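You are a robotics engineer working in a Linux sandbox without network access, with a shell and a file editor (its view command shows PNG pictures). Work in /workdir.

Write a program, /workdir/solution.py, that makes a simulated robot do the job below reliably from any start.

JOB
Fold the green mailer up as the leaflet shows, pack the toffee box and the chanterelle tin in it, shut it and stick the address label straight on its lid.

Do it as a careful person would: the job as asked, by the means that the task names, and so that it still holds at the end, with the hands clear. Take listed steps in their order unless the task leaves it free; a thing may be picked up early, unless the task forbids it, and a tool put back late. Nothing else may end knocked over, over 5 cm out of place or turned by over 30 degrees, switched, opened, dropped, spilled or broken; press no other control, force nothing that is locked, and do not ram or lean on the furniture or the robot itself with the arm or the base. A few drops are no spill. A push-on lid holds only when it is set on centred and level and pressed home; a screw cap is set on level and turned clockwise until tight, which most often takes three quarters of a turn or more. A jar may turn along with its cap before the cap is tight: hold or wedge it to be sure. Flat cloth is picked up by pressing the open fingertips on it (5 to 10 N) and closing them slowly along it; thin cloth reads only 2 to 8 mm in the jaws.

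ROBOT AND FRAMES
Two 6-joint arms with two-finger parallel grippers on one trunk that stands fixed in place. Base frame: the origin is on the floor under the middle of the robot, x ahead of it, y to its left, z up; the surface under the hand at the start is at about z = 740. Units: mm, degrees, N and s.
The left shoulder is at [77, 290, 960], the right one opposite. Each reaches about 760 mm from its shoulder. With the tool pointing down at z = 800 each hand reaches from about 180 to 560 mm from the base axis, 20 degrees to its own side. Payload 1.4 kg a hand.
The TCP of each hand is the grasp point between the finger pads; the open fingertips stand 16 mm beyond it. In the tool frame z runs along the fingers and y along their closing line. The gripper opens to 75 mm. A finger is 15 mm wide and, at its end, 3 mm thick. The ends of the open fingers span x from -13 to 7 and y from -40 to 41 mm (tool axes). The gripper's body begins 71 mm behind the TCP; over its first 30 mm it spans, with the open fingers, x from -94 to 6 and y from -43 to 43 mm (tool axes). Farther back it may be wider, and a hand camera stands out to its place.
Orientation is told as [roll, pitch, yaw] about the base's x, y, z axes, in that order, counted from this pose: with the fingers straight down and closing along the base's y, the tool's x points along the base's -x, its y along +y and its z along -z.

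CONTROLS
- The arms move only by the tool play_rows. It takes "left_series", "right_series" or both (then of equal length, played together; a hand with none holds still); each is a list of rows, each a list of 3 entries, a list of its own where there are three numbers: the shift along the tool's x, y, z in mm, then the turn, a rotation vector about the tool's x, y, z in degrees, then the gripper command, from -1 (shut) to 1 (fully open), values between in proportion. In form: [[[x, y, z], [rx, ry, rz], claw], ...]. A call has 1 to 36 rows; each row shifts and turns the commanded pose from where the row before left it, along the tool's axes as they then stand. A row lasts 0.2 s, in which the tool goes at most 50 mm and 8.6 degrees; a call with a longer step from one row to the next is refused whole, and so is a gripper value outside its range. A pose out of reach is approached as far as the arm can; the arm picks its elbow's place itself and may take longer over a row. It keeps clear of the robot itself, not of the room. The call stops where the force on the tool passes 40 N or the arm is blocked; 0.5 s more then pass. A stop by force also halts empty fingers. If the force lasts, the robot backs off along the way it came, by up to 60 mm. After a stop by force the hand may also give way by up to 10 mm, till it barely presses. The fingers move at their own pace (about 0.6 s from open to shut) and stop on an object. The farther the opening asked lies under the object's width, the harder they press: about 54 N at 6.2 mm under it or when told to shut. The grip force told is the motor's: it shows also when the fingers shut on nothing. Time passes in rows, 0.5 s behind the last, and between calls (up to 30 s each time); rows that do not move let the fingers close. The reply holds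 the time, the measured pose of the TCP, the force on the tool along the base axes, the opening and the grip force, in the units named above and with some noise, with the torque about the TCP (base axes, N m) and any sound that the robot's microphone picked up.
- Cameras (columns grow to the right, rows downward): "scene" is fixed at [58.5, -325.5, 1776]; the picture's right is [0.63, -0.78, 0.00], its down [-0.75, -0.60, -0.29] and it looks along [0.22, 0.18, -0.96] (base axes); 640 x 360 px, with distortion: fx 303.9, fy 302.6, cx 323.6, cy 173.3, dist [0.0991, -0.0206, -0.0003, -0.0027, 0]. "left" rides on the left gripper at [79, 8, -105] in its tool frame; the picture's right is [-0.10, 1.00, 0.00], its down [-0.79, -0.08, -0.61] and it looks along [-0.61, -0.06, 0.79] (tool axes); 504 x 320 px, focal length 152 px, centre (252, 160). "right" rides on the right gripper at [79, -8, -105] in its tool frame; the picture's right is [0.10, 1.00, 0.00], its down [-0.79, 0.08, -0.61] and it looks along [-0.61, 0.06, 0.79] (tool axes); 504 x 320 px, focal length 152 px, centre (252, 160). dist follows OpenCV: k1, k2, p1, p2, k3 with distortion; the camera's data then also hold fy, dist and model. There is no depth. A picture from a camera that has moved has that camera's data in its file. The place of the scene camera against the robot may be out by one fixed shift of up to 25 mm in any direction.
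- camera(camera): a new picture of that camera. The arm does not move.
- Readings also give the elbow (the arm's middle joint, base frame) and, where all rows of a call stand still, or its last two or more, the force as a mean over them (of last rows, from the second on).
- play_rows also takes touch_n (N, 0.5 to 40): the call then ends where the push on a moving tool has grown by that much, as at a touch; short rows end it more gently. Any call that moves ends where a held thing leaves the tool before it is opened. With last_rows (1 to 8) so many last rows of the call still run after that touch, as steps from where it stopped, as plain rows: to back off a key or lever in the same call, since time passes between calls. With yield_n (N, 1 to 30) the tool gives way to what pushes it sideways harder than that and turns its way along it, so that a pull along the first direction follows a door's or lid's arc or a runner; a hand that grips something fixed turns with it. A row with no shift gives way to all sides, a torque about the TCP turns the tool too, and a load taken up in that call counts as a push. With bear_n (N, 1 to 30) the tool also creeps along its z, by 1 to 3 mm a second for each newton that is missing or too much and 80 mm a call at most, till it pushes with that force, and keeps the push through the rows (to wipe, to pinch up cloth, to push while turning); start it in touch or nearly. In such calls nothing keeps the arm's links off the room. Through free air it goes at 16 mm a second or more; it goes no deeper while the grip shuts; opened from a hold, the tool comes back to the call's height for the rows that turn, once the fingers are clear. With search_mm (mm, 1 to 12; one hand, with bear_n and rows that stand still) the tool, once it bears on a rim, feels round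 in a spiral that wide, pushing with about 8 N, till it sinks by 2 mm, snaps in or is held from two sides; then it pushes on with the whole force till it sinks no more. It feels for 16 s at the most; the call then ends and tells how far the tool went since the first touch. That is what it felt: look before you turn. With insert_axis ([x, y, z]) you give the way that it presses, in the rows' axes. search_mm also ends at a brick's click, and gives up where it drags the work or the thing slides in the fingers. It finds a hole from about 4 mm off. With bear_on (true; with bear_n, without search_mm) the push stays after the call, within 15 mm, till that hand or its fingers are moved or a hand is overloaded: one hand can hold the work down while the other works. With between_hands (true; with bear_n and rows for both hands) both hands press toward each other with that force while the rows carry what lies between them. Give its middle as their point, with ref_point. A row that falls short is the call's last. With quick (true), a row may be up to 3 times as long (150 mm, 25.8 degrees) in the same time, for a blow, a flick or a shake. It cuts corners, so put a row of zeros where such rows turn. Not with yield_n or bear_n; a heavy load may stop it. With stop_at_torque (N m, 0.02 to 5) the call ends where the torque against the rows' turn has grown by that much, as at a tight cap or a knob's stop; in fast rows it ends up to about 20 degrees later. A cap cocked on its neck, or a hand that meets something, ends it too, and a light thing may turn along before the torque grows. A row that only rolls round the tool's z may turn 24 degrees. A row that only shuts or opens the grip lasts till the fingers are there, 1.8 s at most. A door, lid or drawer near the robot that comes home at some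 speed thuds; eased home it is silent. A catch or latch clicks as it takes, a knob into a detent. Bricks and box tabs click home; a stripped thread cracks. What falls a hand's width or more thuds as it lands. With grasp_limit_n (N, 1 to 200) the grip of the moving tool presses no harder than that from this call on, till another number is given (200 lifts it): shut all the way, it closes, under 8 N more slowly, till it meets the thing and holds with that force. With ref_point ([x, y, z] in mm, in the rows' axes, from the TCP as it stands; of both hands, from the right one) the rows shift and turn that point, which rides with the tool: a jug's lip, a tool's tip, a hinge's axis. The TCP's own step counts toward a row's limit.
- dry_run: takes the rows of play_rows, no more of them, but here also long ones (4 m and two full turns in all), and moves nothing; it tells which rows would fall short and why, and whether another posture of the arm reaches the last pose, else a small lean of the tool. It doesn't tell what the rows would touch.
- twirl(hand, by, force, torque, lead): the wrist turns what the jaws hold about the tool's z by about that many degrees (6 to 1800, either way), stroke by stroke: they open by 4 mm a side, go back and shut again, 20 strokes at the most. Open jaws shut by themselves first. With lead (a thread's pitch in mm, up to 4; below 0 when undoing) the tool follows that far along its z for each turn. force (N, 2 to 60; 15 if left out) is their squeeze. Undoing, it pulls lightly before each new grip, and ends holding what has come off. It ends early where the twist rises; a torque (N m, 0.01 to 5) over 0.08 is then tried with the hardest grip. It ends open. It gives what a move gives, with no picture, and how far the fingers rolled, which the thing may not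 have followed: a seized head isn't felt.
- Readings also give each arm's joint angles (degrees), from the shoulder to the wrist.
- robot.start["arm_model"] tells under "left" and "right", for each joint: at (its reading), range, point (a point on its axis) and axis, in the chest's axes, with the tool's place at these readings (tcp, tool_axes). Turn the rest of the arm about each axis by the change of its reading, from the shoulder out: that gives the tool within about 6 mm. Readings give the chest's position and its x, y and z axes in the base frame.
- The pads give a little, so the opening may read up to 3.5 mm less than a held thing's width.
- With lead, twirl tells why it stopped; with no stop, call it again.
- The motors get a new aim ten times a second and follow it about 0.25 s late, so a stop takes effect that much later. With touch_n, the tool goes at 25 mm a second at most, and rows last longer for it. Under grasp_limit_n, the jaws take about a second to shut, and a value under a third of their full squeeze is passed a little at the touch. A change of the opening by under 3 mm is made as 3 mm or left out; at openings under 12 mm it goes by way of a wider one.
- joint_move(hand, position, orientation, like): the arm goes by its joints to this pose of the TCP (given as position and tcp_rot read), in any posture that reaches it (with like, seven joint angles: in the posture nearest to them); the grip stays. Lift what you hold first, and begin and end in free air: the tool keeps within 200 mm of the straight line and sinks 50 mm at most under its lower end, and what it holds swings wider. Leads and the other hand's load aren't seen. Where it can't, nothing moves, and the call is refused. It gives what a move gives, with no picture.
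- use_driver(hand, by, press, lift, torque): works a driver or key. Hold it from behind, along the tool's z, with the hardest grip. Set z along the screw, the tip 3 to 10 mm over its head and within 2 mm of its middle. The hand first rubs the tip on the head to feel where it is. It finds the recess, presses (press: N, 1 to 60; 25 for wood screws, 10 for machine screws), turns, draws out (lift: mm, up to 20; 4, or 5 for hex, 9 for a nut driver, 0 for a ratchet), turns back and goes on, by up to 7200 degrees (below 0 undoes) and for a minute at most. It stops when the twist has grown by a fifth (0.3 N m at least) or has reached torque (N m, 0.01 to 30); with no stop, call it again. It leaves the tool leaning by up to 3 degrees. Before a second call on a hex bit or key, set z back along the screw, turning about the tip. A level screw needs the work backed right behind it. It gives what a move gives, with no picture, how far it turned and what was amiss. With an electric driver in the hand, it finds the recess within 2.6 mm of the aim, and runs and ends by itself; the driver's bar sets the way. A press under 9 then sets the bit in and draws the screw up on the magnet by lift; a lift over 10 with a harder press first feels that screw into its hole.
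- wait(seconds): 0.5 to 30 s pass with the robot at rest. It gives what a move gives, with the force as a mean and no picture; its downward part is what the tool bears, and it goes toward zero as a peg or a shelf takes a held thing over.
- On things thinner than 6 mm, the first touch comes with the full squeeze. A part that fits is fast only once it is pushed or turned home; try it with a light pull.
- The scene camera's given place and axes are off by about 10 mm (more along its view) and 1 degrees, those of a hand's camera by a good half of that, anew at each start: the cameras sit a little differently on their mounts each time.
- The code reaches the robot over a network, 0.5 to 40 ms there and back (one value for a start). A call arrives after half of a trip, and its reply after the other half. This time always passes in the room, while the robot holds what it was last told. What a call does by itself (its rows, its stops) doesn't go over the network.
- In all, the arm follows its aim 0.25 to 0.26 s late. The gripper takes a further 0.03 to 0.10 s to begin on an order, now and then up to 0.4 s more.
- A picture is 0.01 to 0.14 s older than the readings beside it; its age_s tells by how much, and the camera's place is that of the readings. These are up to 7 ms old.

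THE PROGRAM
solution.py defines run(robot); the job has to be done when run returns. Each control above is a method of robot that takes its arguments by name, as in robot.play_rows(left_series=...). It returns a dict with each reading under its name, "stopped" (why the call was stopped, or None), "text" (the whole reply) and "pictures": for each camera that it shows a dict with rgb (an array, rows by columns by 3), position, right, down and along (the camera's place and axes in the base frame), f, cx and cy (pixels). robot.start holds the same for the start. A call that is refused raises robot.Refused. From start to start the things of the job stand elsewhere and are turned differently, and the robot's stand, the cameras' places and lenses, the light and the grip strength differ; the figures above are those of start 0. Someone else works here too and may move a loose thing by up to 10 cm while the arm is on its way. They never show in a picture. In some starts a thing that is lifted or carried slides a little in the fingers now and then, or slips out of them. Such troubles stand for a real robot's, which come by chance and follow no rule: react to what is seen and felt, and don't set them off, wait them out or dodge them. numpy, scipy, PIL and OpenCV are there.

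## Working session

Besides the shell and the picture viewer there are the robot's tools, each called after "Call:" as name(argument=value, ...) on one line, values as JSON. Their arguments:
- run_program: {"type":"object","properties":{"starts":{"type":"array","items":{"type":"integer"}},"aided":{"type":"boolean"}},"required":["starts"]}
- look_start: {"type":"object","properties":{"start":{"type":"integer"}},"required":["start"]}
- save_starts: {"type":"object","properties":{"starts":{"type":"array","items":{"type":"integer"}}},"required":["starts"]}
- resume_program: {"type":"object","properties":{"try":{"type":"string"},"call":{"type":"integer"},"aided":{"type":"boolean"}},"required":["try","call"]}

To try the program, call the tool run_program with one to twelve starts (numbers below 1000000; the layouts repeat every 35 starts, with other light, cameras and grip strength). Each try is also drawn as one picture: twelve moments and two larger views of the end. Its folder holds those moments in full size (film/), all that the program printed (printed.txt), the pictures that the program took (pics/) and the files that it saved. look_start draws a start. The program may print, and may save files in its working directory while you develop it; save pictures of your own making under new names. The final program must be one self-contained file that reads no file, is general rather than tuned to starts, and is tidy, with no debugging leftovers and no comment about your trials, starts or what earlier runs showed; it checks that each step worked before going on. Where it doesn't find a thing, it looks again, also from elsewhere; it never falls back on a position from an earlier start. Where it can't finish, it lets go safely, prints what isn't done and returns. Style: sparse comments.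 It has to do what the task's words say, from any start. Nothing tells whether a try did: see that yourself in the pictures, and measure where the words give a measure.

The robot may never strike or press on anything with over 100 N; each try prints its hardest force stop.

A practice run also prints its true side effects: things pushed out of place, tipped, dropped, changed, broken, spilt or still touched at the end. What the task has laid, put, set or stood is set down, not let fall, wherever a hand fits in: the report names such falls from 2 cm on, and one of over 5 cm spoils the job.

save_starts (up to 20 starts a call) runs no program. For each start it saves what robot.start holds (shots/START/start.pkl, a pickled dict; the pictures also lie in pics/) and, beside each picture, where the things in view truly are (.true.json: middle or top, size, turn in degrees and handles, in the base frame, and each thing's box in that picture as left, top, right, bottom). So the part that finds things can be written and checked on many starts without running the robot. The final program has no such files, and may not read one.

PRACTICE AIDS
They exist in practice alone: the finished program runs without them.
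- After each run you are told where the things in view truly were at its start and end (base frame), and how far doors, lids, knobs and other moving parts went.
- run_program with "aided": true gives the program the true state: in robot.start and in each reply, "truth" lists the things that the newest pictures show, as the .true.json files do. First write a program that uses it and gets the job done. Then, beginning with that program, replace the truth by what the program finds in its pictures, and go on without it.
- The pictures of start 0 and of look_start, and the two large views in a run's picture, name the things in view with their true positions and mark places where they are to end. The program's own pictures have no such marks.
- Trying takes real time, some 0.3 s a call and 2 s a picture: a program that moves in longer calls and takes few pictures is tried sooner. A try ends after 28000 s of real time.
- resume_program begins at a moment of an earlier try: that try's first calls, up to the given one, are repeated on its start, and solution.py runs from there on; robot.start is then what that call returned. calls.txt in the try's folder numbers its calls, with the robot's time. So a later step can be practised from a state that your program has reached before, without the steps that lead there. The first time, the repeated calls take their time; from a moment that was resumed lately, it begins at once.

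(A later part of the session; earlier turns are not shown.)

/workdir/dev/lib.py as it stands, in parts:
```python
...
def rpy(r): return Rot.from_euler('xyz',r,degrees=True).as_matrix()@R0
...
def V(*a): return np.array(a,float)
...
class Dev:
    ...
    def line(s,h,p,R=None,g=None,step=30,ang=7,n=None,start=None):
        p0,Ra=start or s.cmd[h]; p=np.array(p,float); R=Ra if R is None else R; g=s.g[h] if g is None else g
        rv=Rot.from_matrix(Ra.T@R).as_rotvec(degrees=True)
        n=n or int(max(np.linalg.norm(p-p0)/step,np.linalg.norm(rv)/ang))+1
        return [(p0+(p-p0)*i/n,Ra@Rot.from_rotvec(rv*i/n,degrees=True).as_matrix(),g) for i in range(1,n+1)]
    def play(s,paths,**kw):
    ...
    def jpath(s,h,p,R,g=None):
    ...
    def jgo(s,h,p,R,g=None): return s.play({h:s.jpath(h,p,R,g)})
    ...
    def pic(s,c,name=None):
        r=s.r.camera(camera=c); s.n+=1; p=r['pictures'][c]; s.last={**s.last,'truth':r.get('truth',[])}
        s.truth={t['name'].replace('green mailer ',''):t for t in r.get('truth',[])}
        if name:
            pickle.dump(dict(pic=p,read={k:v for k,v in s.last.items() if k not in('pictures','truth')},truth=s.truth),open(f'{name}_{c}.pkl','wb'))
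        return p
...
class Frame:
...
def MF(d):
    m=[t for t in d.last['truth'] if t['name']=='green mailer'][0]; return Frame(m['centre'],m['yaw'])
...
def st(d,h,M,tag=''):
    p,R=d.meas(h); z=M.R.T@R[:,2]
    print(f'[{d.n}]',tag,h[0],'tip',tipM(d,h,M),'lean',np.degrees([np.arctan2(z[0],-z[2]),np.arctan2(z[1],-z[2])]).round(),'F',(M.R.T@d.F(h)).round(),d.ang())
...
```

```bash
cd /workdir; cat dev/st.py; cat dev/kin.py; cat dev/view.py; cat solution.py
```

```text
exec(open('/workdir/dev/lib.py').read())
Z=V(0,0,1)
OTHER={'left':'right','right':'left'}
def tool(h,e,lean,pitch=0):
    """closing line along e (horizontal), tip leading along e by lean; pitch: tip leading away from the camera side"""
    yaw=np.degrees(np.arctan2(e[1],e[0]))-90; nat=-25 if h=='left' else 25
    yaw=(yaw-nat+90)%180-90+nat
    return rot(np.cross(e,Z),lean)@rpy([0,-pitch,yaw])
class Flap:
    """o: point on the hinge at table level, e: from the free edge toward the hinge"""
    def __init__(s,d,h,o,e,pitch=0): s.d,s.h,s.o,s.e,s.pitch=d,h,o,e,pitch
    def P(s,x,z,lean,N=0,U=0,g=-1): return W(s.d,s.h,s.o+s.e*x+Z*z,tool(s.h,s.e,lean,s.pitch),s.e*N+Z*U,g)
    def A(s,th,r,lean,N=0,off=4): return s.P(-r*cosd(th)-off*sind(th),r*sind(th)-off*cosd(th),lean,N*sind(th),N*cosd(th))
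def up(d,h,dz=60):
    p,R=d.meas(h); return (p+Z*dz,R,d.g[h])
def hold(d,h,at,e,lean,F=22,enter=None):
    f=Flap(d,h,at,e); a=lean if enter is None else enter
    mv(d,h,f.P(0,25,a)); mv(d,h,f.P(0,8,a),f.P(0,3,a,0,-5),f.P(0,3,a,0,-12),f.P(0,3,lean,2,-F),step=8)
    return f
def nudge(d,h,o,e,L,key,N=11,top=27):
    f=Flap(d,h,o,e); a=-12
    for rep in range(5):
        mv(d,h,f.P(-L-18,25,a),f.P(-L-7,4,a),f.P(-L-7,0,a,0,-5),f.P(-L-2,0,a,3,-5),f.P(-L-2,0,a,N,-5),step=12)
        A=lambda th,N=N:f.P(-2-L*cosd(th),L*sind(th)+2,min(a,-2-th),N)
        mv(d,h,*[A(t) for t in range(3,top+1,3)]); print('nudge',key,T(d).get(key),f.e@(d.meas(h)[0]+d.meas(h)[1]@TIP-o))
        if T(d)[key]>15: d.wait(3); mv(d,h,A(18,8),A(9,4),A(4,0),f.P(-L-18,15,a)); return
        mv(d,h,f.P(-L-5,25,a))
def step2(d):
    d.pic('scene'); M=MF(d); v=M.R[:,0]; hf='left' if v[1]<0 else 'right'; hb=OTHER[hf]
    U=-30*np.sign(M.R[0,1])
    d.play({hf:d.jpath(hf,*Flap(d,hf,M.P(-56.5,U,0),v).P(-80,60,-5)),hb:d.jpath(hb,*Flap(d,hb,M.P(5,U,0),-v).P(0,60,45))})
    f=hold(d,hb,M.P(5,U,0),-v,45); M=MF(d)
    nudge(d,hf,M.P(-56.5,U,0),v,61,'fw')
    mv(d,hb,f.P(0,3,45),f.P(0,50,45))
    d.play({hb:chain(d,hb,[Flap(d,hb,M.P(228,U,0),-v).P(-75,60,-5)]),hf:chain(d,hf,[up(d,hf,30),Flap(d,hf,M.P(165,U,0),v).P(0,50,45)])})
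    M=MF(d); f=hold(d,hf,M.P(170,U,0),v,45); M=MF(d); d.pic('scene')
    nudge(d,hb,M.P(228,U,0),-v,52,'tf'); d.pic(hb,'tf')
    mv(d,hf,f.P(0,3,45),f.P(0,40,45)); M=MF(d)
    f=hold(d,hf,M.P(-40,U,0),v,48); M=MF(d); d.mark('back')
    back(d)
def back(d):
    M=MF(d); v=M.R[:,0]; hf='left' if v[1]<0 else 'right'; hb=OTHER[hf];U=-30*np.sign(M.R[0,1])
    b=Flap(d,hb,M.P(56.5,U,0),-v)
    mv(d,hb,b.P(-240,15,35),b.P(-230,2,35),b.P(-214,2,35),step=15); st(d,hb,M,'under')
    for th,r,lean,N in ((15,210,35,1),(30,205,45,1),(45,200,60,1),(60,185,63,1),(75,130,63,2),(85,80,55,3),(95,52,50,5),(120,50,42,5),(135,50,38,5),(148,50,35,5)):
        mv(d,hb,b.A(th,r,lean,N),step=20); st(d,hb,M,th)
    d.pic('scene','roof'); d.wait(8)
    mv(d,hb,b.A(120,50,42,2),b.A(95,50,50),b.A(75,55,55),b.P(-90,50,55),step=20); st(d,hb,M,'off')
    f=Flap(d,hf,M.P(-40,U,0),v); mv(d,hf,f.P(0,3,48),f.P(-10,40,48),f.P(-100,30,35)); d.pic('scene','back'); st(d,hf,M); d.mark('front')
def front(d):
    M=MF(d); v=M.R[:,0]; hf='left' if v[1]<0 else 'right'; hb=OTHER[hf];U=-30*np.sign(M.R[0,1])
    f=Flap(d,hb,M.P(0,U,0),-v)
    g=Flap(d,hb,M.P(0,U,0),-v,35); g2=Flap(d,hb,M.P(0,U,0),-v,20)
    mv(d,hb,g.P(-130,120,30),g.P(-130,245,15),g.P(20,245,0),g.P(20,150,0),g2.P(20,60,0),f.P(15,30,0)); st(d,hb,M)
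    mv(d,hb,f.P(0,8,0),f.P(0,3,0,0,-5),f.P(0,3,0,0,-15),f.P(0,3,36,2,-20),step=8); st(d,hb,M)
    M=MF(d); b=Flap(d,hf,M.P(-56.5,U-25,0),v)
    mv(d,hf,b.P(-78,15,35),b.P(-68,2,35),b.P(-56,2,35),step=15); st(d,hf,M,'under')
    mv(d,hf,*[b.A(t,52,35,4) for t in (20,40,60,80,100,120,135,148)],step=15); st(d,hf,M,'over'); d.pic('scene','over'); d.wait(8)
    mv(d,hf,b.A(120,52,35,2),b.A(95,52,35),b.A(70,55,35),b.P(-70,60,30),step=20); st(d,hf,M,'off')
    mv(d,hb,f.P(0,3,0,0,-10),f.P(0,3,0),f.P(10,100,0),step=10); st(d,hb,M); d.pic('scene','up'); d.pic(hb,'up');d.pic(hf,'up'); d.mark('turn')
import numpy as np
from scipy.spatial.transform import Rotation as Rot
def _rod(a,t):
    K=np.array([[0,-a[2],a[1]],[a[2],0,-a[0]],[-a[1],a[0],0]]); return np.eye(3)+np.sin(t)*K+(1-np.cos(t))*K@K
class Kin:
    def __init__(s,start,h):
        m=start['arm_model'][h]; c=np.array(start['chest position']); idx=[0,1,3,4,5,6]
        s.q0=np.radians(np.array(m['at'])[idx]); s.lim=np.radians(np.array(m['range'])[idx])
        s.P=np.array(m['point'])[idx]+c; s.A=np.array(m['axis'])[idx]; s.A/=np.linalg.norm(s.A,axis=1)[:,None]
        s.p=np.array(m['tcp'])+c; s.R=Rot.from_matrix(np.array(m['tool_axes']).T).as_matrix()
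    def fk(s,q,full=False):
        R=np.eye(3);t=np.zeros(3);P=[];A=[]
        for i in range(6):
            P.append(R@s.P[i]+t);A.append(R@s.A[i])
            Ri=_rod(s.A[i],q[i]-s.q0[i]); t=R@(s.P[i]-Ri@s.P[i])+t; R=R@Ri
        p=R@s.p+t
        return (p,R@s.R,np.array(P),np.array(A)) if full else (p,R@s.R)
    def ik(s,p,R,q=None):
        q=s.q0.copy() if q is None else q.copy()
        for _ in range(60):
            pp,RR,P,A=s.fk(q,True)
            e=np.r_[(p-pp)/200,Rot.from_matrix(R@RR.T).as_rotvec()]
            if np.linalg.norm(e)<1e-4: break
            J=np.r_[np.cross(A,pp-P).T/200,A.T]
            dq=np.linalg.solve(J.T@J+1e-3*np.eye(6),J.T@e); q=q+dq*min(1,0.4/np.abs(dq).max())
        ok=np.linalg.norm(e)<2e-3
        mg=np.degrees(np.minimum(q-s.lim[:,0],s.lim[:,1]-q))
        return q,(mg.min() if ok else -999),int(mg.argmin())+1
import sys,glob,cv2,numpy as np,pickle
# usage: view.py run scale cols item... ; item = file prefix in pics/ or pkl name, optional @x0,y0,x1,y1
run=sys.argv[1]
d=sorted(glob.glob('/workdir/runs/*'))[-1] if run=='last' else glob.glob(f'/workdir/runs/{int(run):03d}_*')[0]
sc=float(sys.argv[2]);cols=int(sys.argv[3]);ims=[]
for it in sys.argv[4:]:
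    crop=None
    if '@' in it: it,c=it.split('@');crop=[int(v) for v in c.split(',')]
    fs=sorted(glob.glob(f'{d}/{it}.pkl'),key=lambda f:__import__('os').path.getmtime(f)) or sorted(glob.glob(f'{d}/pics/{it}.png')) or sorted(glob.glob(f'{d}/{it}.png'))
    for f in fs:
        im=pickle.load(open(f,'rb'))['pic']['rgb'][:,:,::-1] if f.endswith('pkl') else cv2.imread(f)
        if crop: im=im[crop[1]:crop[3],crop[0]:crop[2]]
        im=cv2.resize(im,None,fx=sc,fy=sc,interpolation=cv2.INTER_CUBIC if sc>1 else cv2.INTER_AREA)
        cv2.putText(im,f.split('/')[-1][:-4],(3,14),0,0.5,(0,255,255),1); ims.append(im)
H=max(i.shape[0] for i in ims);W=max(i.shape[1] for i in ims)
out=np.zeros((H*((len(ims)+cols-1)//cols),W*cols,3),np.uint8)
for k,i in enumerate(ims): out[k//cols*H:k//cols*H+i.shape[0],k%cols*W:k%cols*W+i.shape[1]]=i
cv2.imwrite('/tmp/a.png',out);print(d,len(ims),out.shape)
exec(open('/workdir/dev/st.py').read())
def run(robot):
    d=Dev(robot,(31,'front')); front(d)
```

```bash
cd /workdir; ls runs | tail -8; ls runs/033*; ls runs/033*/film; ls pics start0 start0/pics; cat shots/10/*scene*.true.json 2>/dev/null | head -c 3000; ls shots/10 shots/10/pics
```

```text
026_start10
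027_start10
028_start10
029_start10
030_start10
031_start10
032_start10
033_start10
calls.txt
film
film.png
log.pk
marks.pk
over_scene.pkl
pics
printed.txt
solution.py
up_left.pkl
up_right.pkl
up_scene.pkl
00_66s.png
01_66s.png
02_66s.png
03_72s.png
04_80s.png
05_80s.png
06_80s.png
07_89s.png
08_95s.png
09_95s.png
10_95s.png
11_95s.png
pics:

start0:
pics

start0/pics:
000_left.json
000_left.png
000_right.json
000_right.png
000_scene.json
000_scene.png
shots/10:
pics
start.pkl

shots/10/pics:
000_left.json
000_left.png
000_left.true.json
000_right.json
000_right.png
000_right.true.json
000_scene.json
000_scene.png
000_scene.true.json
```

View /workdir/start0/pics/000_scene.png

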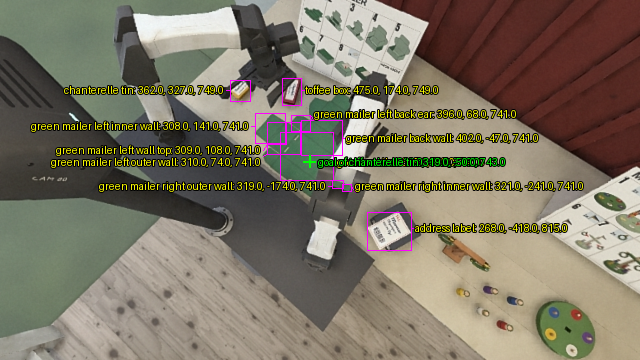

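```bash
cd /workdir; python dev/view.py 33 1.5 2 'up_*' 'over_*'; cat shots/10/pics/000_scene.true.json | python -c "
import json,sys
for t in json.load(sys.stdin): print(t)" | cut -c1-330
```

```text
/workdir/runs/033_start10 4 (1080, 1920, 3)
time_s
things
```

View /tmp/a.png

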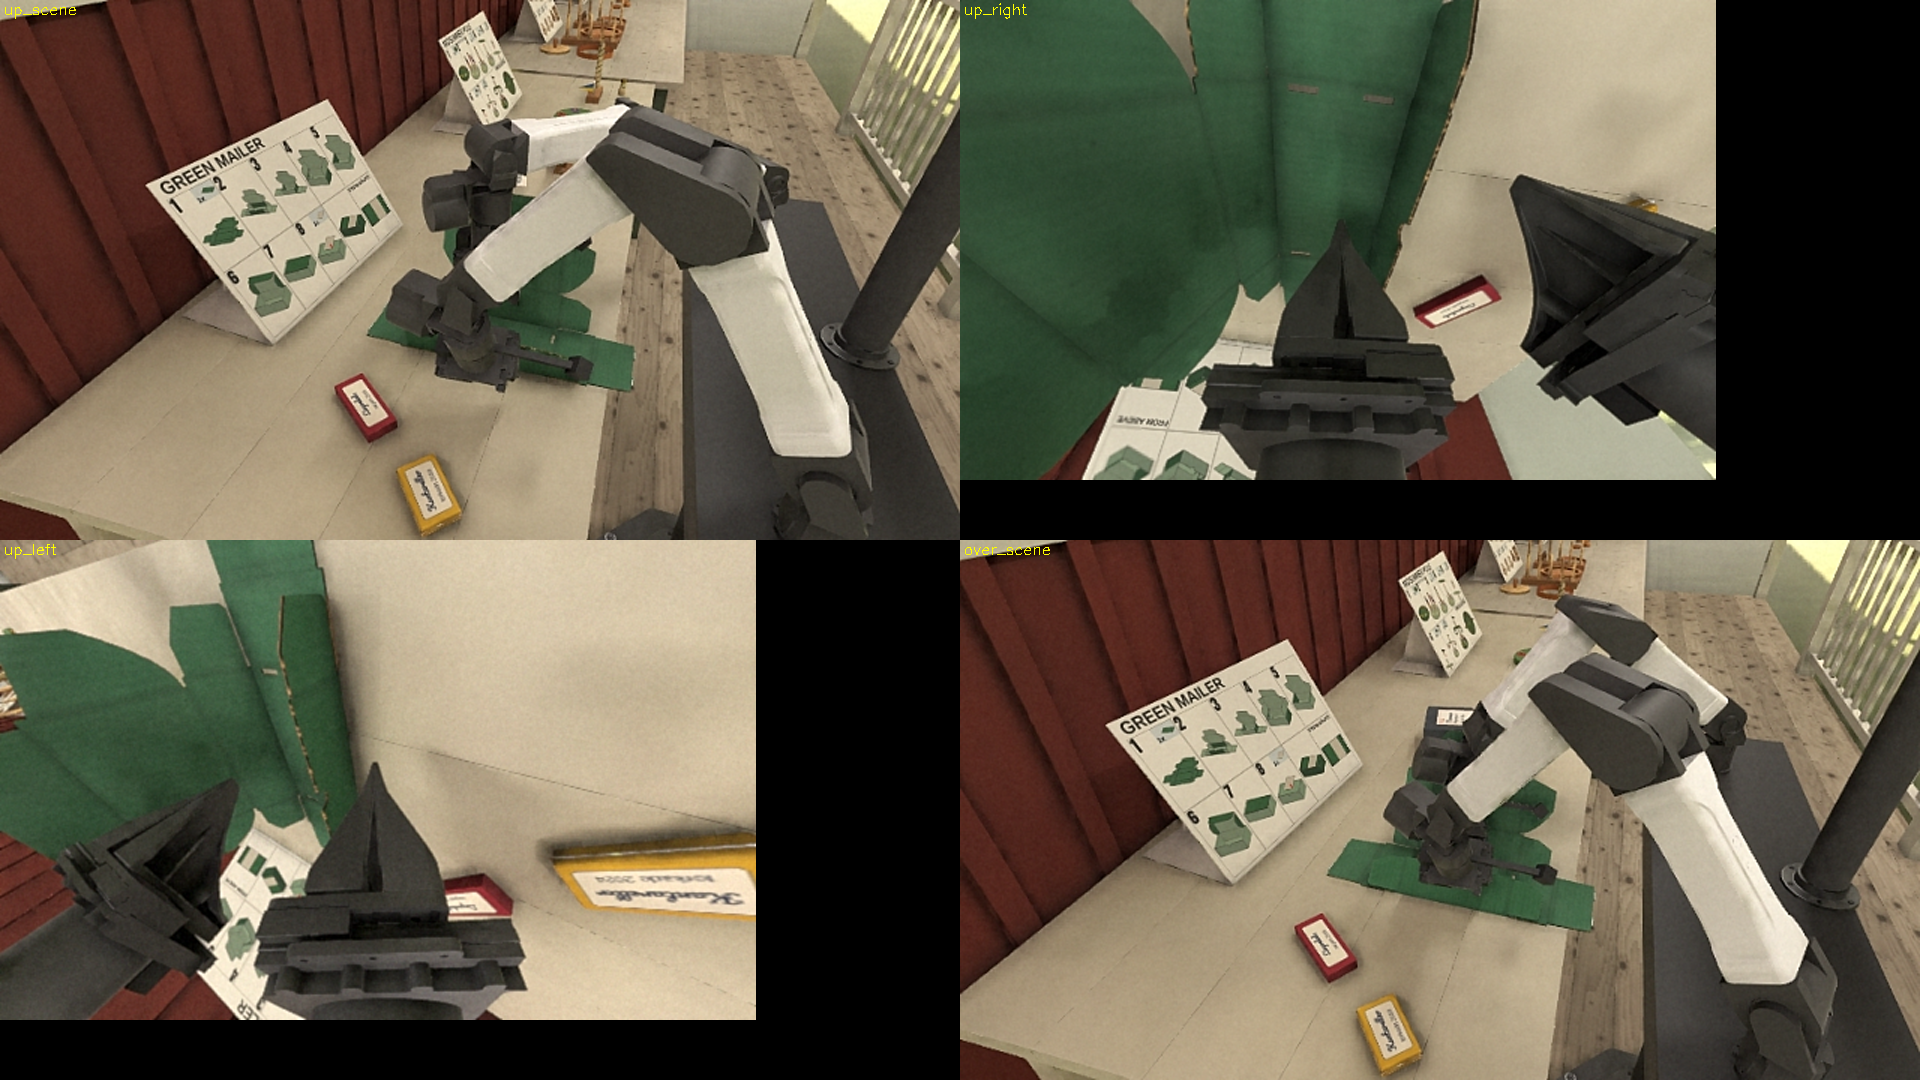

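```bash
cd /workdir; cat /tmp/top.py; cat /tmp/tab.py; python - <<'E'
import json
for t in json.load(open('shots/10/pics/000_scene.true.json'))['things']:
    t={k:v for k,v in t.items() if k not in('box',)}; print(str(t)[:260])
E
```

```text
import pickle,sys,cv2,numpy as np
def proj(p,X):
    d=X-np.array(p['position']); z=d@np.array(p['along']); x=d@np.array(p['right'])/z; y=d@np.array(p['down'])/z
    if 'dist' in p:
        k1,k2,p1,p2,k3=p['dist']; r2=x*x+y*y; r2c=np.minimum(r2,2); s=1+k1*r2c+k2*r2c**2+k3*r2c**3
        x,y=x*s+2*p1*x*y+p2*(r2+2*x*x),y*s+p1*(r2+2*y*y)+2*p2*x*y
    u=p['f']*x+p['cx'];v=p.get('fy',p['f'])*y+p['cy']; u[z<=0]=-9
    return u,v
ims=[]
res=3.2
for st in sys.argv[1:]:
    s=pickle.load(open(f'/workdir/shots/{st}/start.pkl','rb')); p=s['pictures']['scene']
    xs=np.arange(1000,0,-res);ys=np.arange(750,-750,-res);X,Y=np.meshgrid(xs,ys,indexing='ij')
    u,v=proj(p,np.dstack([X,Y,0*X+740]))
    im=cv2.remap(p['rgb'][:,:,::-1],u.astype('f4'),v.astype('f4'),cv2.INTER_LINEAR)
    for x in range(200,1000,200): cv2.line(im,(0,int((1000-x)/res)),(2000,int((1000-x)/res)),(255,255,0),1)
    for y in range(-600,700,300): cv2.line(im,(int((750-y)/res),0),(int((750-y)/res),999),(255,255,0),1)
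    cv2.putText(im,st,(5,20),0,.7,(0,255,255),2); ims.append(im)
while len(ims)%4: ims.append(ims[0]*0)
cv2.imwrite('/tmp/a.png',np.vstack([np.hstack(ims[i:i+4]) for i in range(0,len(ims),4)]))
import pickle,json,glob,numpy as np,os
for st in sorted(int(x) for x in os.listdir('shots')):
    T={}
    for f in glob.glob(f'shots/{st}/pics/*.true.json'):
        for t in json.load(open(f))['things']: T[t['name']]=t
    s=pickle.load(open(f'shots/{st}/start.pkl','rb'))
    def g(n):
        t=T.get(n)
        return f"{str([int(v) for v in t['centre']]):17s}{t['yaw']:5.0f} {str([int(v) for v in t['size']]):14s}" if t else '-'*37
    m=T['green mailer']; b=T.get('green mailer back wall')
    ld=np.degrees(np.arctan2(b['centre'][1]-m['centre'][1],b['centre'][0]-m['centre'][0])) if b else np.nan
    print(f'{st:2d}',g('green mailer'),f'lid{ld:5.0f}',g('toffee box'),g('chanterelle tin'),g('address label'),[int(v) for v in s['pictures']['scene']['position']],int(s['pictures']['scene']['f']),s['pictures']['left']['f'],int(s['chest position'][2]))
{'name': 'green mailer', 'centre': [448.0, 16.0, 741.0], 'size': [186.0, 113.0, 3.0], 'yaw': -179.0, 'tilt': 0, 'foot_top_z': [740.0, 743.0]}
{'name': 'toffee box', 'centre': [595.0, 214.0, 749.0], 'size': [110.0, 45.0, 18.0], 'yaw': -37.0, 'tilt': 0, 'foot_top_z': [740.0, 758.0]}
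{'name': 'green mailer inside', 'top': [448.0, 12.0, 743.0], 'size': [142.0, 86.0], 'yaw': -179.0}
{'name': 'chanterelle tin', 'centre': [458.0, 313.0, 749.0], 'size': [90.0, 52.0, 18.0], 'yaw': -46.0, 'tilt': 0, 'foot_top_z': [740.0, 758.0]}
{'name': 'address label', 'centre': [569.0, -438.0, 815.0], 'size': [76.0, 114.0, 0.0], 'yaw': -77.0, 'tilt': 0, 'foot_top_z': [814.0, 816.0]}
{'name': 'green mailer right back ear', 'centre': [334.0, -70.0, 741.0], 'handles': [[314.0, -67.0, 741.0]], 'moves': 'turns', 'axis': [-0.01, 1.0, 0.0], 'pivot': [359.0, -72.0, 741.0], 'now': 0.0, 'shut_open': [90.0, 0.0]}
{'name': 'green mailer right lid wing', 'centre': [345.0, -158.0, 741.0], 'handles': [[324.0, -169.0, 741.0]], 'moves': 'turns', 'axis': [-0.01, 1.0, 0.0], 'pivot': [367.0, -155.0, 741.0], 'now': 0.0, 'shut_open': [90.0, 0.0]}
{'name': 'green mailer right outer wall', 'centre': [324.0, 15.0, 741.0], 'moves': 'turns', 'axis': [-0.01, 1.0, 0.0], 'pivot': [354.0, 15.0, 741.0], 'now': -0.0, 'shut_open': [90.0, 0.0]}
{'name': 'green mailer right wall top', 'centre': [290.0, 15.0, 741.0], 'moves': 'turns', 'axis': [-0.01, 1.0, 0.0], 'pivot': [293.0, 15.0, 741.0], 'now': -0.0, 'shut_open': [90.0, 0.0]}
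{'name': 'green mailer right inner wall', 'centre': [256.0, 14.0, 741.0], 'handles': [[234.0, 14.0, 741.0]], 'moves': 'turns', 'axis': [-0.01, 1.0, 0.0], 'pivot': [286.0, 15.0, 741.0], 'now': -0.0, 'shut_open': [90.0, 0.0]}
{'name': 'green mailer back wall', 'centre': [448.0, -71.0, 741.0], 'moves': 'turns', 'axis': [-1.0, -0.01, 0.0], 'pivot': [448.0, -40.0, 741.0], 'now': -0.0, 'shut_open': [90.0, 0.0]}
{'name': 'green mailer lid', 'centre': [449.0, -156.0, 741.0], 'moves': 'turns', 'axis': [-1.0, -0.01, 0.0], 'pivot': [449.0, -101.0, 741.0], 'now': -0.0, 'shut_open': [90.0, 0.0]}
{'name': 'green mailer right front ear', 'centre': [332.0, 101.0, 741.0], 'handles': [[312.0, 97.0, 741.0]], 'moves': 'turns', 'axis': [-0.01, 1.0, 0.0], 'pivot': [357.0, 103.0, 741.0], 'now': -0.0, 'shut_open': [90.0, 0.0]}
{'name': 'green mailer tuck flap', 'centre': [450.0, -238.0, 741.0], 'handles': [[450.0, -257.0, 741.0]], 'moves': 'turns', 'axis': [-1.0, -0.01, 0.0], 'pivot': [450.0, -211.0, 741.0], 'now': -0.0, 'shut_open': [90.0, 0.0]}
{'name': 'green mailer front wall', 'centre': [447.0, 103.0, 741.0], 'moves': 'turns', 'axis': [1.0, 0.01, 0.0], 'pivot': [447.0, 73.0, 741.0], 'now': 0.0, 'shut_open': [90.0, 0.0]}
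{'name': 'green mailer left lid wing', 'centre': [554.0, -156.0, 741.0], 'handles': [[575.0, -167.0, 741.0]], 'moves': 'turns', 'axis': [0.01, -1.0, 0.0], 'pivot': [531.0, -153.0, 741.0], 'now': 0.0, 'shut_open': [90.0, 0.0]}
```

```bash
cd /workdir; python /tmp/tab.py | cut -c1-170
```

```text
 0 [315, -50, 741]    -88 [186, 113, 3]  lid    2 [475, 174, 749]   -153 [110, 45, 18]  [362, 327, 749]      1 [90, 52, 18]   [268, -418, 815]  -113 [76, 114, 0]   [58, -
 1 [400, 17, 741]      14 [186, 113, 3]  lid  104 [461, 317, 749]    -91 [110, 45, 18]  [305, 362, 749]   -100 [90, 52, 18]   [240, -363, 815]  -107 [76, 114, 0]   [-529,
 2 [548, -29, 741]    120 [186, 113, 3]  lid -150 [450, 341, 749]    -72 [110, 45, 18]  [338, 261, 749]   -165 [90, 52, 18]   [485, -396, 815]   -53 [76, 114, 0]   [229, 
 3 [444, -81, 741]    -67 [186, 113, 3]  lid   23 [459, 329, 749]     -9 [110, 45, 18]  [511, 172, 749]   -112 [90, 52, 18]   [464, -414, 815]   -82 [76, 114, 0]   [79, -
 4 [455, 11, 741]    -105 [186, 113, 3]  lid  nan [608, 248, 749]   -173 [110, 45, 18]  [395, 333, 749]    -52 [90, 52, 18]   [598, -357, 815]   -74 [76, 114, 0]   [245, 
 5 [397, 9, 741]     -145 [186, 113, 3]  lid  -54 [573, 321, 749]     46 [110, 45, 18]  [404, 250, 749]   -150 [90, 52, 18]   [403, -365, 815]  -118 [76, 114, 0]   [295, 
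 6 [507, 142, 741]   -164 [186, 113, 3]  lid  -74 [558, 404, 749]   -133 [110, 45, 18]  [369, 421, 749]   -119 [90, 52, 18]   [399, -291, 815]   -70 [76, 114, 0]   [192, 
 7 [465, -100, 741]   -86 [186, 113, 3]  lid    4 [620, 238, 749]    -25 [110, 45, 18]  [416, 262, 749]   -162 [90, 52, 18]   [392, -425, 815]  -105 [76, 114, 0]   [-119,
 8 [393, 36, 741]    -130 [186, 113, 3]  lid  nan [516, 339, 749]    170 [110, 45, 18]  [362, 292, 749]    -56 [90, 52, 18]   [452, -413, 815]  -103 [76, 114, 0]   [341, 
 9 [406, 167, 741]    -58 [186, 113, 3]  lid   32 [448, 443, 749]   -116 [110, 45, 18]  [265, 455, 749]   -108 [90, 52, 18]   [361, -348, 815]   -53 [76, 114, 0]   [7, 89
10 [448, 16, 741]    -179 [186, 113, 3]  lid  -90 [595, 214, 749]    -37 [110, 45, 18]  [458, 313, 749]    -46 [90, 52, 18]   [569, -438, 815]   -77 [76, 114, 0]   [271, 
11 [368, -53, 741]   -170 [186, 113, 3]  lid  -79 [458, 122, 749]   -166 [110, 45, 18]  [310, 124, 749]   -162 [90, 52, 18]   [299, -443, 815]  -107 [76, 114, 0]   [190, 
12 [516, 137, 741]    165 [186, 113, 3]  lid -105 [545, 323, 749]   -148 [110, 45, 18]  [365, 365, 749]     71 [90, 52, 18]   [533, -354, 815]   -76 [76, 114, 0]   [441, 
13 [358, -89, 741]    -75 [186, 113, 3]  lid   15 [435, 302, 749]    -33 [110, 45, 18]  [321, 255, 749]     86 [90, 52, 18]   [394, -426, 815]   -70 [76, 114, 0]   [157, 
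14 [463, 39, 741]     -13 [186, 113, 3]  lid   77 [394, 369, 749]     76 [110, 45, 18]  [461, 522, 749]    149 [90, 52, 18]   [345, -230, 815]   -74 [76, 114, 0]   [212, 
15 [386, 220, 741]     42 [186, 113, 3]  lid  132 [600, 389, 749]    117 [110, 45, 18]  [447, 499, 749]    -53 [90, 52, 18]   [372, -274, 815]   -96 [76, 114, 0]   [91, 1
16 [571, 8, 741]       84 [186, 113, 3]  lid  174 [544, 350, 749]     96 [110, 45, 18]  [412, 383, 749]    139 [90, 52, 18]   [437, -359, 815]  -123 [76, 114, 0]   [378, 
17 [432, -74, 741]    118 [186, 113, 3]  lid -151 [501, 246, 749]     99 [110, 45, 18]  [377, 292, 749]     -5 [90, 52, 18]   [404, -374, 815]   -83 [76, 114, 0]   [233, 
18 [512, 132, 741]     62 [186, 113, 3]  lid  153 [685, 481, 749]    -49 [110, 45, 18]  [531, 426, 749]     10 [90, 52, 18]   [614, -210, 815]   -65 [76, 114, 0]   [-572,
19 [389, 52, 741]    -116 [186, 113, 3]  lid  nan [443, 344, 749]    -28 [110, 45, 18]  [292, 285, 749]     68 [90, 52, 18]   [361, -477, 815]   -60 [76, 114, 0]   [17, -
20 [407, -102, 741]     0 [186, 113, 3]  lid   89 [441, 236, 749]    -38 [110, 45, 18]  [316, 350, 749]     84 [90, 52, 18]   [399, -331, 815]   -88 [76, 114, 0]   [235, 
21 [396, 48, 741]      93 [186, 113, 3]  lid -177 [487, 345, 749]    156 [110, 45, 18]  [318, 368, 749]     52 [90, 52, 18]   [234, -234, 815]   -96 [76, 114, 0]   [328, 
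22 [460, -41, 742]    -87 [186, 113, 3]  lid  nan [387, 278, 749]    112 [110, 45, 18]  [277, 209, 749]     48 [90, 52, 18]   [337, -423, 815]   -93 [76, 114, 0]   [335, 
23 [393, -118, 741]  -104 [186, 113, 3]  lid  -13 [485, 296, 749]    -80 [110, 45, 18]  [368, 184, 749]     90 [90, 52, 18]   [516, -381, 815]  -119 [76, 114, 0]   [-113,
24 [354, -96, 741]    -92 [186, 113, 3]  lid   -2 [631, 183, 749]     -8 [110, 45, 18]  [513, 121, 749]     71 [90, 52, 18]   [553, -372, 815]   -72 [76, 114, 0]   [160, 
25 [322, 131, 741]   -158 [186, 113, 3]  lid  -68 [463, 336, 749]    -64 [110, 45, 18]  [288, 382, 749]    -25 [90, 52, 18]   [314, -314, 815]  -106 [76, 114, 0]   [171, 
26 [401, 37, 741]    -155 [186, 113, 3]  lid  -65 [376, 330, 749]    -50 [110, 45, 18]  [258, 207, 749]     10 [90, 52, 18]   [405, -388, 815]   -52 [76, 114, 0]   [-584,
27 [511, 55, 741]      41 [186, 113, 3]  lid  132 [280, 425, 749]    -58 [110, 45, 18]  [380, 470, 749]    103 [90, 52, 18]   [398, -362, 815]  -126 [76, 114, 0]   [-90, 
28 [390, -7, 741]     -85 [186, 113, 3]  lid  nan [438, 402, 749]    180 [110, 45, 18]  [559, 314, 749]     11 [90, 52, 18]   [548, -293, 815]   -81 [76, 114, 0]   [394, 
29 [415, 198, 741]   -130 [186, 113, 3]  lid  nan [543, 460, 749]     -8 [110, 45, 18]  [374, 446, 749]   -122 [90, 52, 18]   [376, -217, 815]   -92 [76, 114, 0]   [-232,
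30 [368, -82, 741]    -97 [186, 113, 3]  lid  nan [546, 130, 749]    142 [110, 45, 18]  [299, 189, 749]     34 [90, 52, 18]   [309, -405, 815]  -121 [76, 114, 0]   [72, -
31 [401, 155, 741]   -105 [186, 113, 3]  lid  -15 [585, 331, 749]   -172 [110, 45, 18]  [565, 503, 749]   -173 [90, 52, 18]   [538, -251, 815]   -90 [76, 114, 0]   [57, -
32 [478, 23, 741]      19 [186, 113, 3]  lid  109 [619, 305, 749]    179 [110, 45, 18]  [460, 387, 749]     93 [90, 52, 18]   [372, -348, 815]  -111 [76, 114, 0]   [294, 
33 [416, -94, 741]    -79 [186, 113, 3]  lid   11 [608, 235, 749]     98 [110, 45, 18]  [373, 217, 749]     54 [90, 52, 18]   [550, -446, 815]   -69 [76, 114, 0]   [347, 
34 [423, 106, 741]    -74 [186, 113, 3]  lid  nan [672, 307, 749]   -172 [110, 45, 18]  [517, 452, 749]    -31 [90, 52, 18]   [597, -203, 815]  -117 [76, 114, 0]   [295, 
35 [315, -50, 741]    -88 [186, 113, 3]  lid    2 [475, 174, 749]   -153 [110, 45, 18]  [362, 327, 749]      1 [90, 52, 18]   [268, -418, 815]  -113 [76, 114, 0]   [302, 
36 [400, 17, 741]      14 [186, 113, 3]  lid  104 [461, 317, 749]    -91 [110, 45, 18]  [305, 362, 749]   -100 [90, 52, 18]   [240, -363, 815]  -107 [76, 114, 0]   [-202,
37 [548, -29, 741]    120 [186, 113, 3]  lid -150 [450, 341, 749]    -72 [110, 45, 18]  [338, 261, 749]   -165 [90, 52, 18]   [485, -396, 815]   -53 [76, 114, 0]   [108, 
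70 [315, -50, 741]    -88 [186, 113, 3]  lid  nan [475, 174, 749]   -153 [110, 45, 18]  [362, 327, 749]      1 [90, 52, 18]   [268, -418, 815]  -113 [76, 114, 0]   [294, 
71 [400, 17, 741]      14 [186, 113, 3]  lid  104 [461, 317, 749]    -91 [110, 45, 18]  [305, 362, 749]   -100 [90, 52, 18]   [240, -363, 815]  -107 [76, 114, 0]   [159, 
```

```bash
cd /workdir; cat > solution.py <<'E'
exec(open('/workdir/dev/st.py').read())
def run(robot):
    d=Dev(robot); d.pic('scene'); M=MF(d)
    d.play({'left':d.jpath('left',V(330,330,900),rpy([0,0,-20]))})
    for i,(x,y,z,pt) in enumerate([(360,-150,810,30),(470,-200,810,30),(400,20,810,30),(300,0,810,30),(420,-80,900,30)]):
        d.jgo('right',V(x,y,z),rpy([0,pt,0])); d.pic('scene'); t=d.truth; d.pic('right',f'o{i}')
E
```

```text
(no output)
```

Call:
run_program(starts=[10], aided=true)

```text
start 10: the program crashed; ended at 5 s after 6 calls; force stops 0; side effects: none; picture: runs/034_start10/film.png
truly, at the start (base frame, mm): green mailer middle [448.0, 16.0, 741.0], turned -179.0 degrees; toffee box middle [595.0, 214.0, 749.0], turned -37.0 degrees; green mailer inside top [448.0, 12.0, 743.0], turned -179.0 degrees; chanterelle tin middle [458.0, 313.0, 749.0], turned -46.0 degrees; address label middle [569.0, -438.0, 815.0], turned -77.0 degrees; green mailer right back ear middle [334.0, -70.0, 741.0], turned to 0.0 degrees (shut 90.0, open 0.0); green mailer right lid wing middle [345.0, -158.0, 741.0], turned to 0.0 degrees (shut 90.0, open 0.0); green mailer right outer wall middle [324.0, 15.0, 741.0], turned to -0.0 degrees (shut 90.0, open 0.0); green mailer right wall top middle [290.0, 15.0, 741.0], turned to -0.0 degrees (shut 90.0, open 0.0); green mailer right inner wall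 middle [256.0, 14.0, 741.0], turned to -0.0 degrees (shut 90.0, open 0.0); green mailer back wall middle [448.0, -71.0, 741.0], turned to -0.0 degrees (shut 90.0, open 0.0); green mailer lid middle [449.0, -156.0, 741.0], turned to -0.0 degrees (shut 90.0, open 0.0); green mailer right front ear middle [332.0, 101.0, 741.0], turned to -0.0 degrees (shut 90.0, open 0.0); green mailer tuck flap middle [450.0, -238.0, 741.0], turned to -0.0 degrees (shut 90.0, open 0.0); green mailer front wall middle [447.0, 103.0, 741.0], turned to 0.0 degrees (shut 90.0, open 0.0); green mailer left lid wing middle [554.0, -156.0, 741.0], turned to 0.0 degrees (shut 90.0, open 0.0)
truly, at the end (base frame, mm): green mailer middle [448.0, 16.0, 741.0], turned -179.0 degrees; toffee box middle [595.0, 214.0, 749.0], turned -37.0 degrees; green mailer inside top [448.0, 12.0, 743.0], turned -179.0 degrees; chanterelle tin middle [458.0, 313.0, 749.0], turned -46.0 degrees; address label middle [569.0, -438.0, 815.0], turned -77.0 degrees; green mailer right lid wing middle [345.0, -158.0, 741.0], turned to 0.0 degrees (shut 90.0, open 0.0); green mailer lid middle [449.0, -156.0, 741.0], turned to -0.0 degrees (shut 90.0, open 0.0); green mailer tuck flap middle [450.0, -238.0, 741.0], turned to -0.0 degrees (shut 90.0, open 0.0); green mailer right back ear middle [334.0, -70.0, 741.0], turned to 0.0 degrees (shut 90.0, open 0.0); green mailer back wall middle [448.0, -71.0, 741.0], turned to -0.0 degrees (shut 90.0, open 0.0); green mailer left lid wing middle [554.0, -156.0, 741.0], turned to 0.0 degrees (shut 90.0, open 0.0); green mailer right outer wall middle [324.0, 15.0, 741.0], turned to -0.0 degrees (shut 90.0, open 0.0); green mailer right wall top middle [290.0, 15.0, 741.0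], turned to -0.0 degrees (shut 90.0, open 0.0); green mailer left back ear middle [563.0, -68.0, 741.0], turned to 0.0 degrees (shut 90.0, open 0.0); green mailer right inner wall middle [256.0, 14.0, 741.0], turned to -0.0 degrees (shut 90.0, open 0.0); green mailer left outer wall middle [572.0, 18.0, 741.0], turned to -0.0 degrees (shut 90.0, open 0.0)
truly, parts that move: green mailer right back ear turns from 90 (shut) to 0 (open) degrees: 0 at the start, 0 to 0 on the way, 0 at the end; green mailer right lid wing turns from 90 (shut) to 0 (open) degrees: 0 at the start, 0 to 0 on the way, 0 at the end; green mailer right outer wall turns from 90 (shut) to 0 (open) degrees: -0 at the start, -0 to -0 on the way, -0 at the end; green mailer right wall top turns from 90 (shut) to 0 (open) degrees: -0 at the start, -0 to -0 on the way, -0 at the end; green mailer right inner wall turns from 90 (shut) to 0 (open) degrees: -0 at the start, -0 to -0 on the way, -0 at the end; green mailer back wall turns from 90 (shut) to 0 (open) degrees: -0 at the start, -0 to -0 on the way, -0 at the end; green mailer lid turns from 90 (shut) to 0 (open) degrees: -0 at the start, -0 to -0 on the way, -0 at the end; green mailer right front ear turns from 90 (shut) to 0 (open) degrees: -0 at the start, -0 to -0 on the way, -0 at the end
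  unreachable right [ 470. -200.  810.] [ 0. 30.  0.] -999 4
  > 6 ['right hand out of reach, approached as far as the arm can: row 1 (row 1: joint 4 at its end (1 is at the shoulder); short by 5.0 mm and 0.0 degrees)']
Traceback (most recent call last):
  File "solution.py", line 6, in run
    d.jgo('right',V(x,y,z),rpy([0,pt,0])); d.pic('scene'); t=d.truth; d.pic('right',f'o{i}')
    ~~~~~^^^^^^^^^^^^^^^^^^^^^^^^^^^^^^^^
  File "<string>", line 69, in jgo
  File "<string>", line 53, in play
RuntimeError: short
```

```bash
cd /workdir; cat > solution.py <<'E'
exec(open('/workdir/dev/st.py').read())
def run(robot):
    d=Dev(robot); d.pic('scene'); M=MF(d)
    d.play({'left':d.jpath('left',V(330,330,900),rpy([0,0,-20]))})
    for i,(x,y,z,pt) in enumerate([(380,-150,780,20),(460,-190,780,10),(400,40,780,20),(310,0,780,25),(440,-80,860,10)]):
        d.jgo('right',V(x,y,z),rpy([0,pt,0])); d.pic('right',f'o{i}')
E
cat > /tmp/rect.py <<'E'
import pickle,sys,cv2,glob,numpy as np
exec(open('/workdir/dev/lib.py').read())
def proj(p,X):
    d=X-np.array(p['position']); z=d@np.array(p['along']); x=d@np.array(p['right'])/z; y=d@np.array(p['down'])/z
    u=p['f']*x+p['cx'];v=p.get('fy',p['f'])*y+p['cy']; u[z<=0]=-9
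    return u,v
run=sorted(glob.glob('/workdir/runs/*'))[-1]
M=Frame((448,16),-179.4); ims=[]
for i,(v0,v1,u0,u1) in ((0,(40,300,-160,40)),(2,(-130,130,-240,-40)),(1,(40,300,-60,140)),(3,(-130,130,-240,-40))):
    p=pickle.load(open(f'{run}/o{i}_right.pkl','rb'))['pic']; s=3.5
    vs=np.arange(v0,v1,1/s);us=np.arange(u1,u0,-1/s);U,Vv=np.meshgrid(us,vs,indexing='ij')
    X=np.dstack([Vv,U,0*U+3])@M.R.T+M.c; a,b=proj(p,X)
    im=cv2.remap(p['rgb'][:,:,::-1],a.astype('f4'),b.astype('f4'),cv2.INTER_CUBIC)
    im=np.clip(im*1.0,0,255).astype('u1'); im=(255*(im/255)**0.7).astype('u1')
    for v in range(-120,301,20):
        if v0<=v<v1: cv2.line(im,(int((v-v0)*s),0),(int((v-v0)*s),8),(0,0,255),1); cv2.putText(im,str(v),(int((v-v0)*s)-10,20),0,.4,(0,0,255),1)
    for u in range(-240,241,20):
        if u0<=u<u1: cv2.putText(im,str(u),(10,int((u1-u)*s)+4),0,.4,(0,0,255),1)
        for v in range(-120,301,20): cv2.circle(im,(int((v-v0)*s),int((u1-u)*s)),1,(0,0,255),-1)
    ims.append(im)
cv2.imwrite('/tmp/a.png',np.vstack([np.hstack(ims[:2]),np.hstack(ims[2:])]))
E
```

```text
(no output)
```

Call:
run_program(starts=[10], aided=true)

```text
start 10: the program crashed; ended at 7 s after 7 calls; force stops 0; side effects: none; picture: runs/035_start10/film.png
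truly, at the start (base frame, mm): green mailer middle [448.0, 16.0, 741.0], turned -179.0 degrees; toffee box middle [595.0, 214.0, 749.0], turned -37.0 degrees; green mailer inside top [448.0, 12.0, 743.0], turned -179.0 degrees; chanterelle tin middle [458.0, 313.0, 749.0], turned -46.0 degrees; address label middle [569.0, -438.0, 815.0], turned -77.0 degrees; green mailer right back ear middle [334.0, -70.0, 741.0], turned to 0.0 degrees (shut 90.0, open 0.0); green mailer right lid wing middle [345.0, -158.0, 741.0], turned to 0.0 degrees (shut 90.0, open 0.0); green mailer right outer wall middle [324.0, 15.0, 741.0], turned to -0.0 degrees (shut 90.0, open 0.0); green mailer right wall top middle [290.0, 15.0, 741.0], turned to -0.0 degrees (shut 90.0, open 0.0); green mailer right inner wall middle [256.0, 14.0, 741.0], turned to -0.0 degrees (shut 90.0, open 0.0); green mailer back wall middle [448.0, -71.0, 741.0], turned to -0.0 degrees (shut 90.0, open 0.0); green mailer lid middle [449.0, -156.0, 741.0], turned to -0.0 degrees (shut 90.0, open 0.0); green mailer right front ear middle [332.0, 101.0, 741.0], turned to -0.0 degrees (shut 90.0, open 0.0); green mailer tuck flap middle [450.0, -238.0, 741.0], turned to -0.0 degrees (shut 90.0, open 0.0); green mailer front wall middle [447.0, 103.0, 741.0], turned to 0.0 degrees (shut 90.0, open 0.0); green mailer left lid wing middle [554.0, -156.0, 741.0], turned to 0.0 degrees (shut 90.0, open 0.0)
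truly, at the end (base frame, mm): green mailer middle [448.0, 16.0, 741.0], turned -179.0 degrees; toffee box middle [595.0, 214.0, 749.0], turned -37.0 degrees; green mailer inside top [448.0, 12.0, 743.0], turned -179.0 degrees; chanterelle tin middle [458.0, 313.0, 749.0], turned -46.0 degrees; address label middle [569.0, -438.0, 815.0], turned -77.0 degrees; green mailer right outer wall middle [324.0, 15.0, 741.0], turned to -0.0 degrees (shut 90.0, open 0.0); green mailer back wall middle [448.0, -71.0, 741.0], turned to -0.0 degrees (shut 90.0, open 0.0); green mailer right back ear middle [334.0, -70.0, 741.0], turned to 0.0 degrees (shut 90.0, open 0.0); green mailer right wall top middle [290.0, 15.0, 741.0], turned to -0.0 degrees (shut 90.0, open 0.0); green mailer front wall middle [447.0, 103.0, 741.0], turned to 0.0 degrees (shut 90.0, open 0.0); green mailer right front ear middle [332.0, 101.0, 741.0], turned to -0.0 degrees (shut 90.0, open 0.0); green mailer right inner wall middle [256.0, 14.0, 741.0], turned to -0.0 degrees (shut 90.0, open 0.0); green mailer right lid wing middle [345.0, -158.0, 741.0], turned to 0.0 degrees (shut 90.0, open 0.0); green mailer lid middle [449.0, -156.0, 741.0], turned to -0.0 degrees (shut 90.0, open 0.0); green mailer left outer wall middle [572.0, 18.0, 741.0], turned to -0.0 degrees (shut 90.0, open 0.0); green mailer left back ear middle [563.0, -68.0, 741.0], turned to 0.0 degrees (shut 90.0, open 0.0)
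truly, parts that move: green mailer right back ear turns from 90 (shut) to 0 (open) degrees: 0 at the start, 0 to 0 on the way, 0 at the end; green mailer right lid wing turns from 90 (shut) to 0 (open) degrees: 0 at the start, 0 to 0 on the way, 0 at the end; green mailer right outer wall turns from 90 (shut) to 0 (open) degrees: -0 at the start, -0 to -0 on the way, -0 at the end; green mailer right wall top turns from 90 (shut) to 0 (open) degrees: -0 at the start, -0 to -0 on the way, -0 at the end; green mailer right inner wall turns from 90 (shut) to 0 (open) degrees: -0 at the start, -0 to -0 on the way, -0 at the end; green mailer back wall turns from 90 (shut) to 0 (open) degrees: -0 at the start, -0 to -0 on the way, -0 at the end; green mailer lid turns from 90 (shut) to 0 (open) degrees: -0 at the start, -0 to -0 on the way, -0 at the end; green mailer right front ear turns from 90 (shut) to 0 (open) degrees: -0 at the start, -0 to -0 on the way, -0 at the end
  unreachable right [400.  40. 780.] [ 0. 20.  0.] -999 4
  > 7 ['right hand out of reach, approached as far as the arm can: row 7 (row 7: joint 4 at its end (1 is at the shoulder); short by 47.0 mm and 3.0 degrees)']
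Traceback (most recent call last):
  File "solution.py", line 6, in run
    d.jgo('right',V(x,y,z),rpy([0,pt,0])); d.pic('right',f'o{i}')
    ~~~~~^^^^^^^^^^^^^^^^^^^^^^^^^^^^^^^^
  File "<string>", line 69, in jgo
  File "<string>", line 53, in play
RuntimeError: short
```

```bash
cd /workdir; python /tmp/rect.py
```

```text
Traceback (most recent call last):
  File "/tmp/rect.py", line 10, in <module>
    p=pickle.load(open(f'{run}/o{i}_right.pkl','rb'))['pic']; s=3.5
                  ~~~~^^^^^^^^^^^^^^^^^^^^^^^^^^^^^^
FileNotFoundError: [Errno 2] No such file or directory: '/workdir/runs/035_start10/o2_right.pkl'
```

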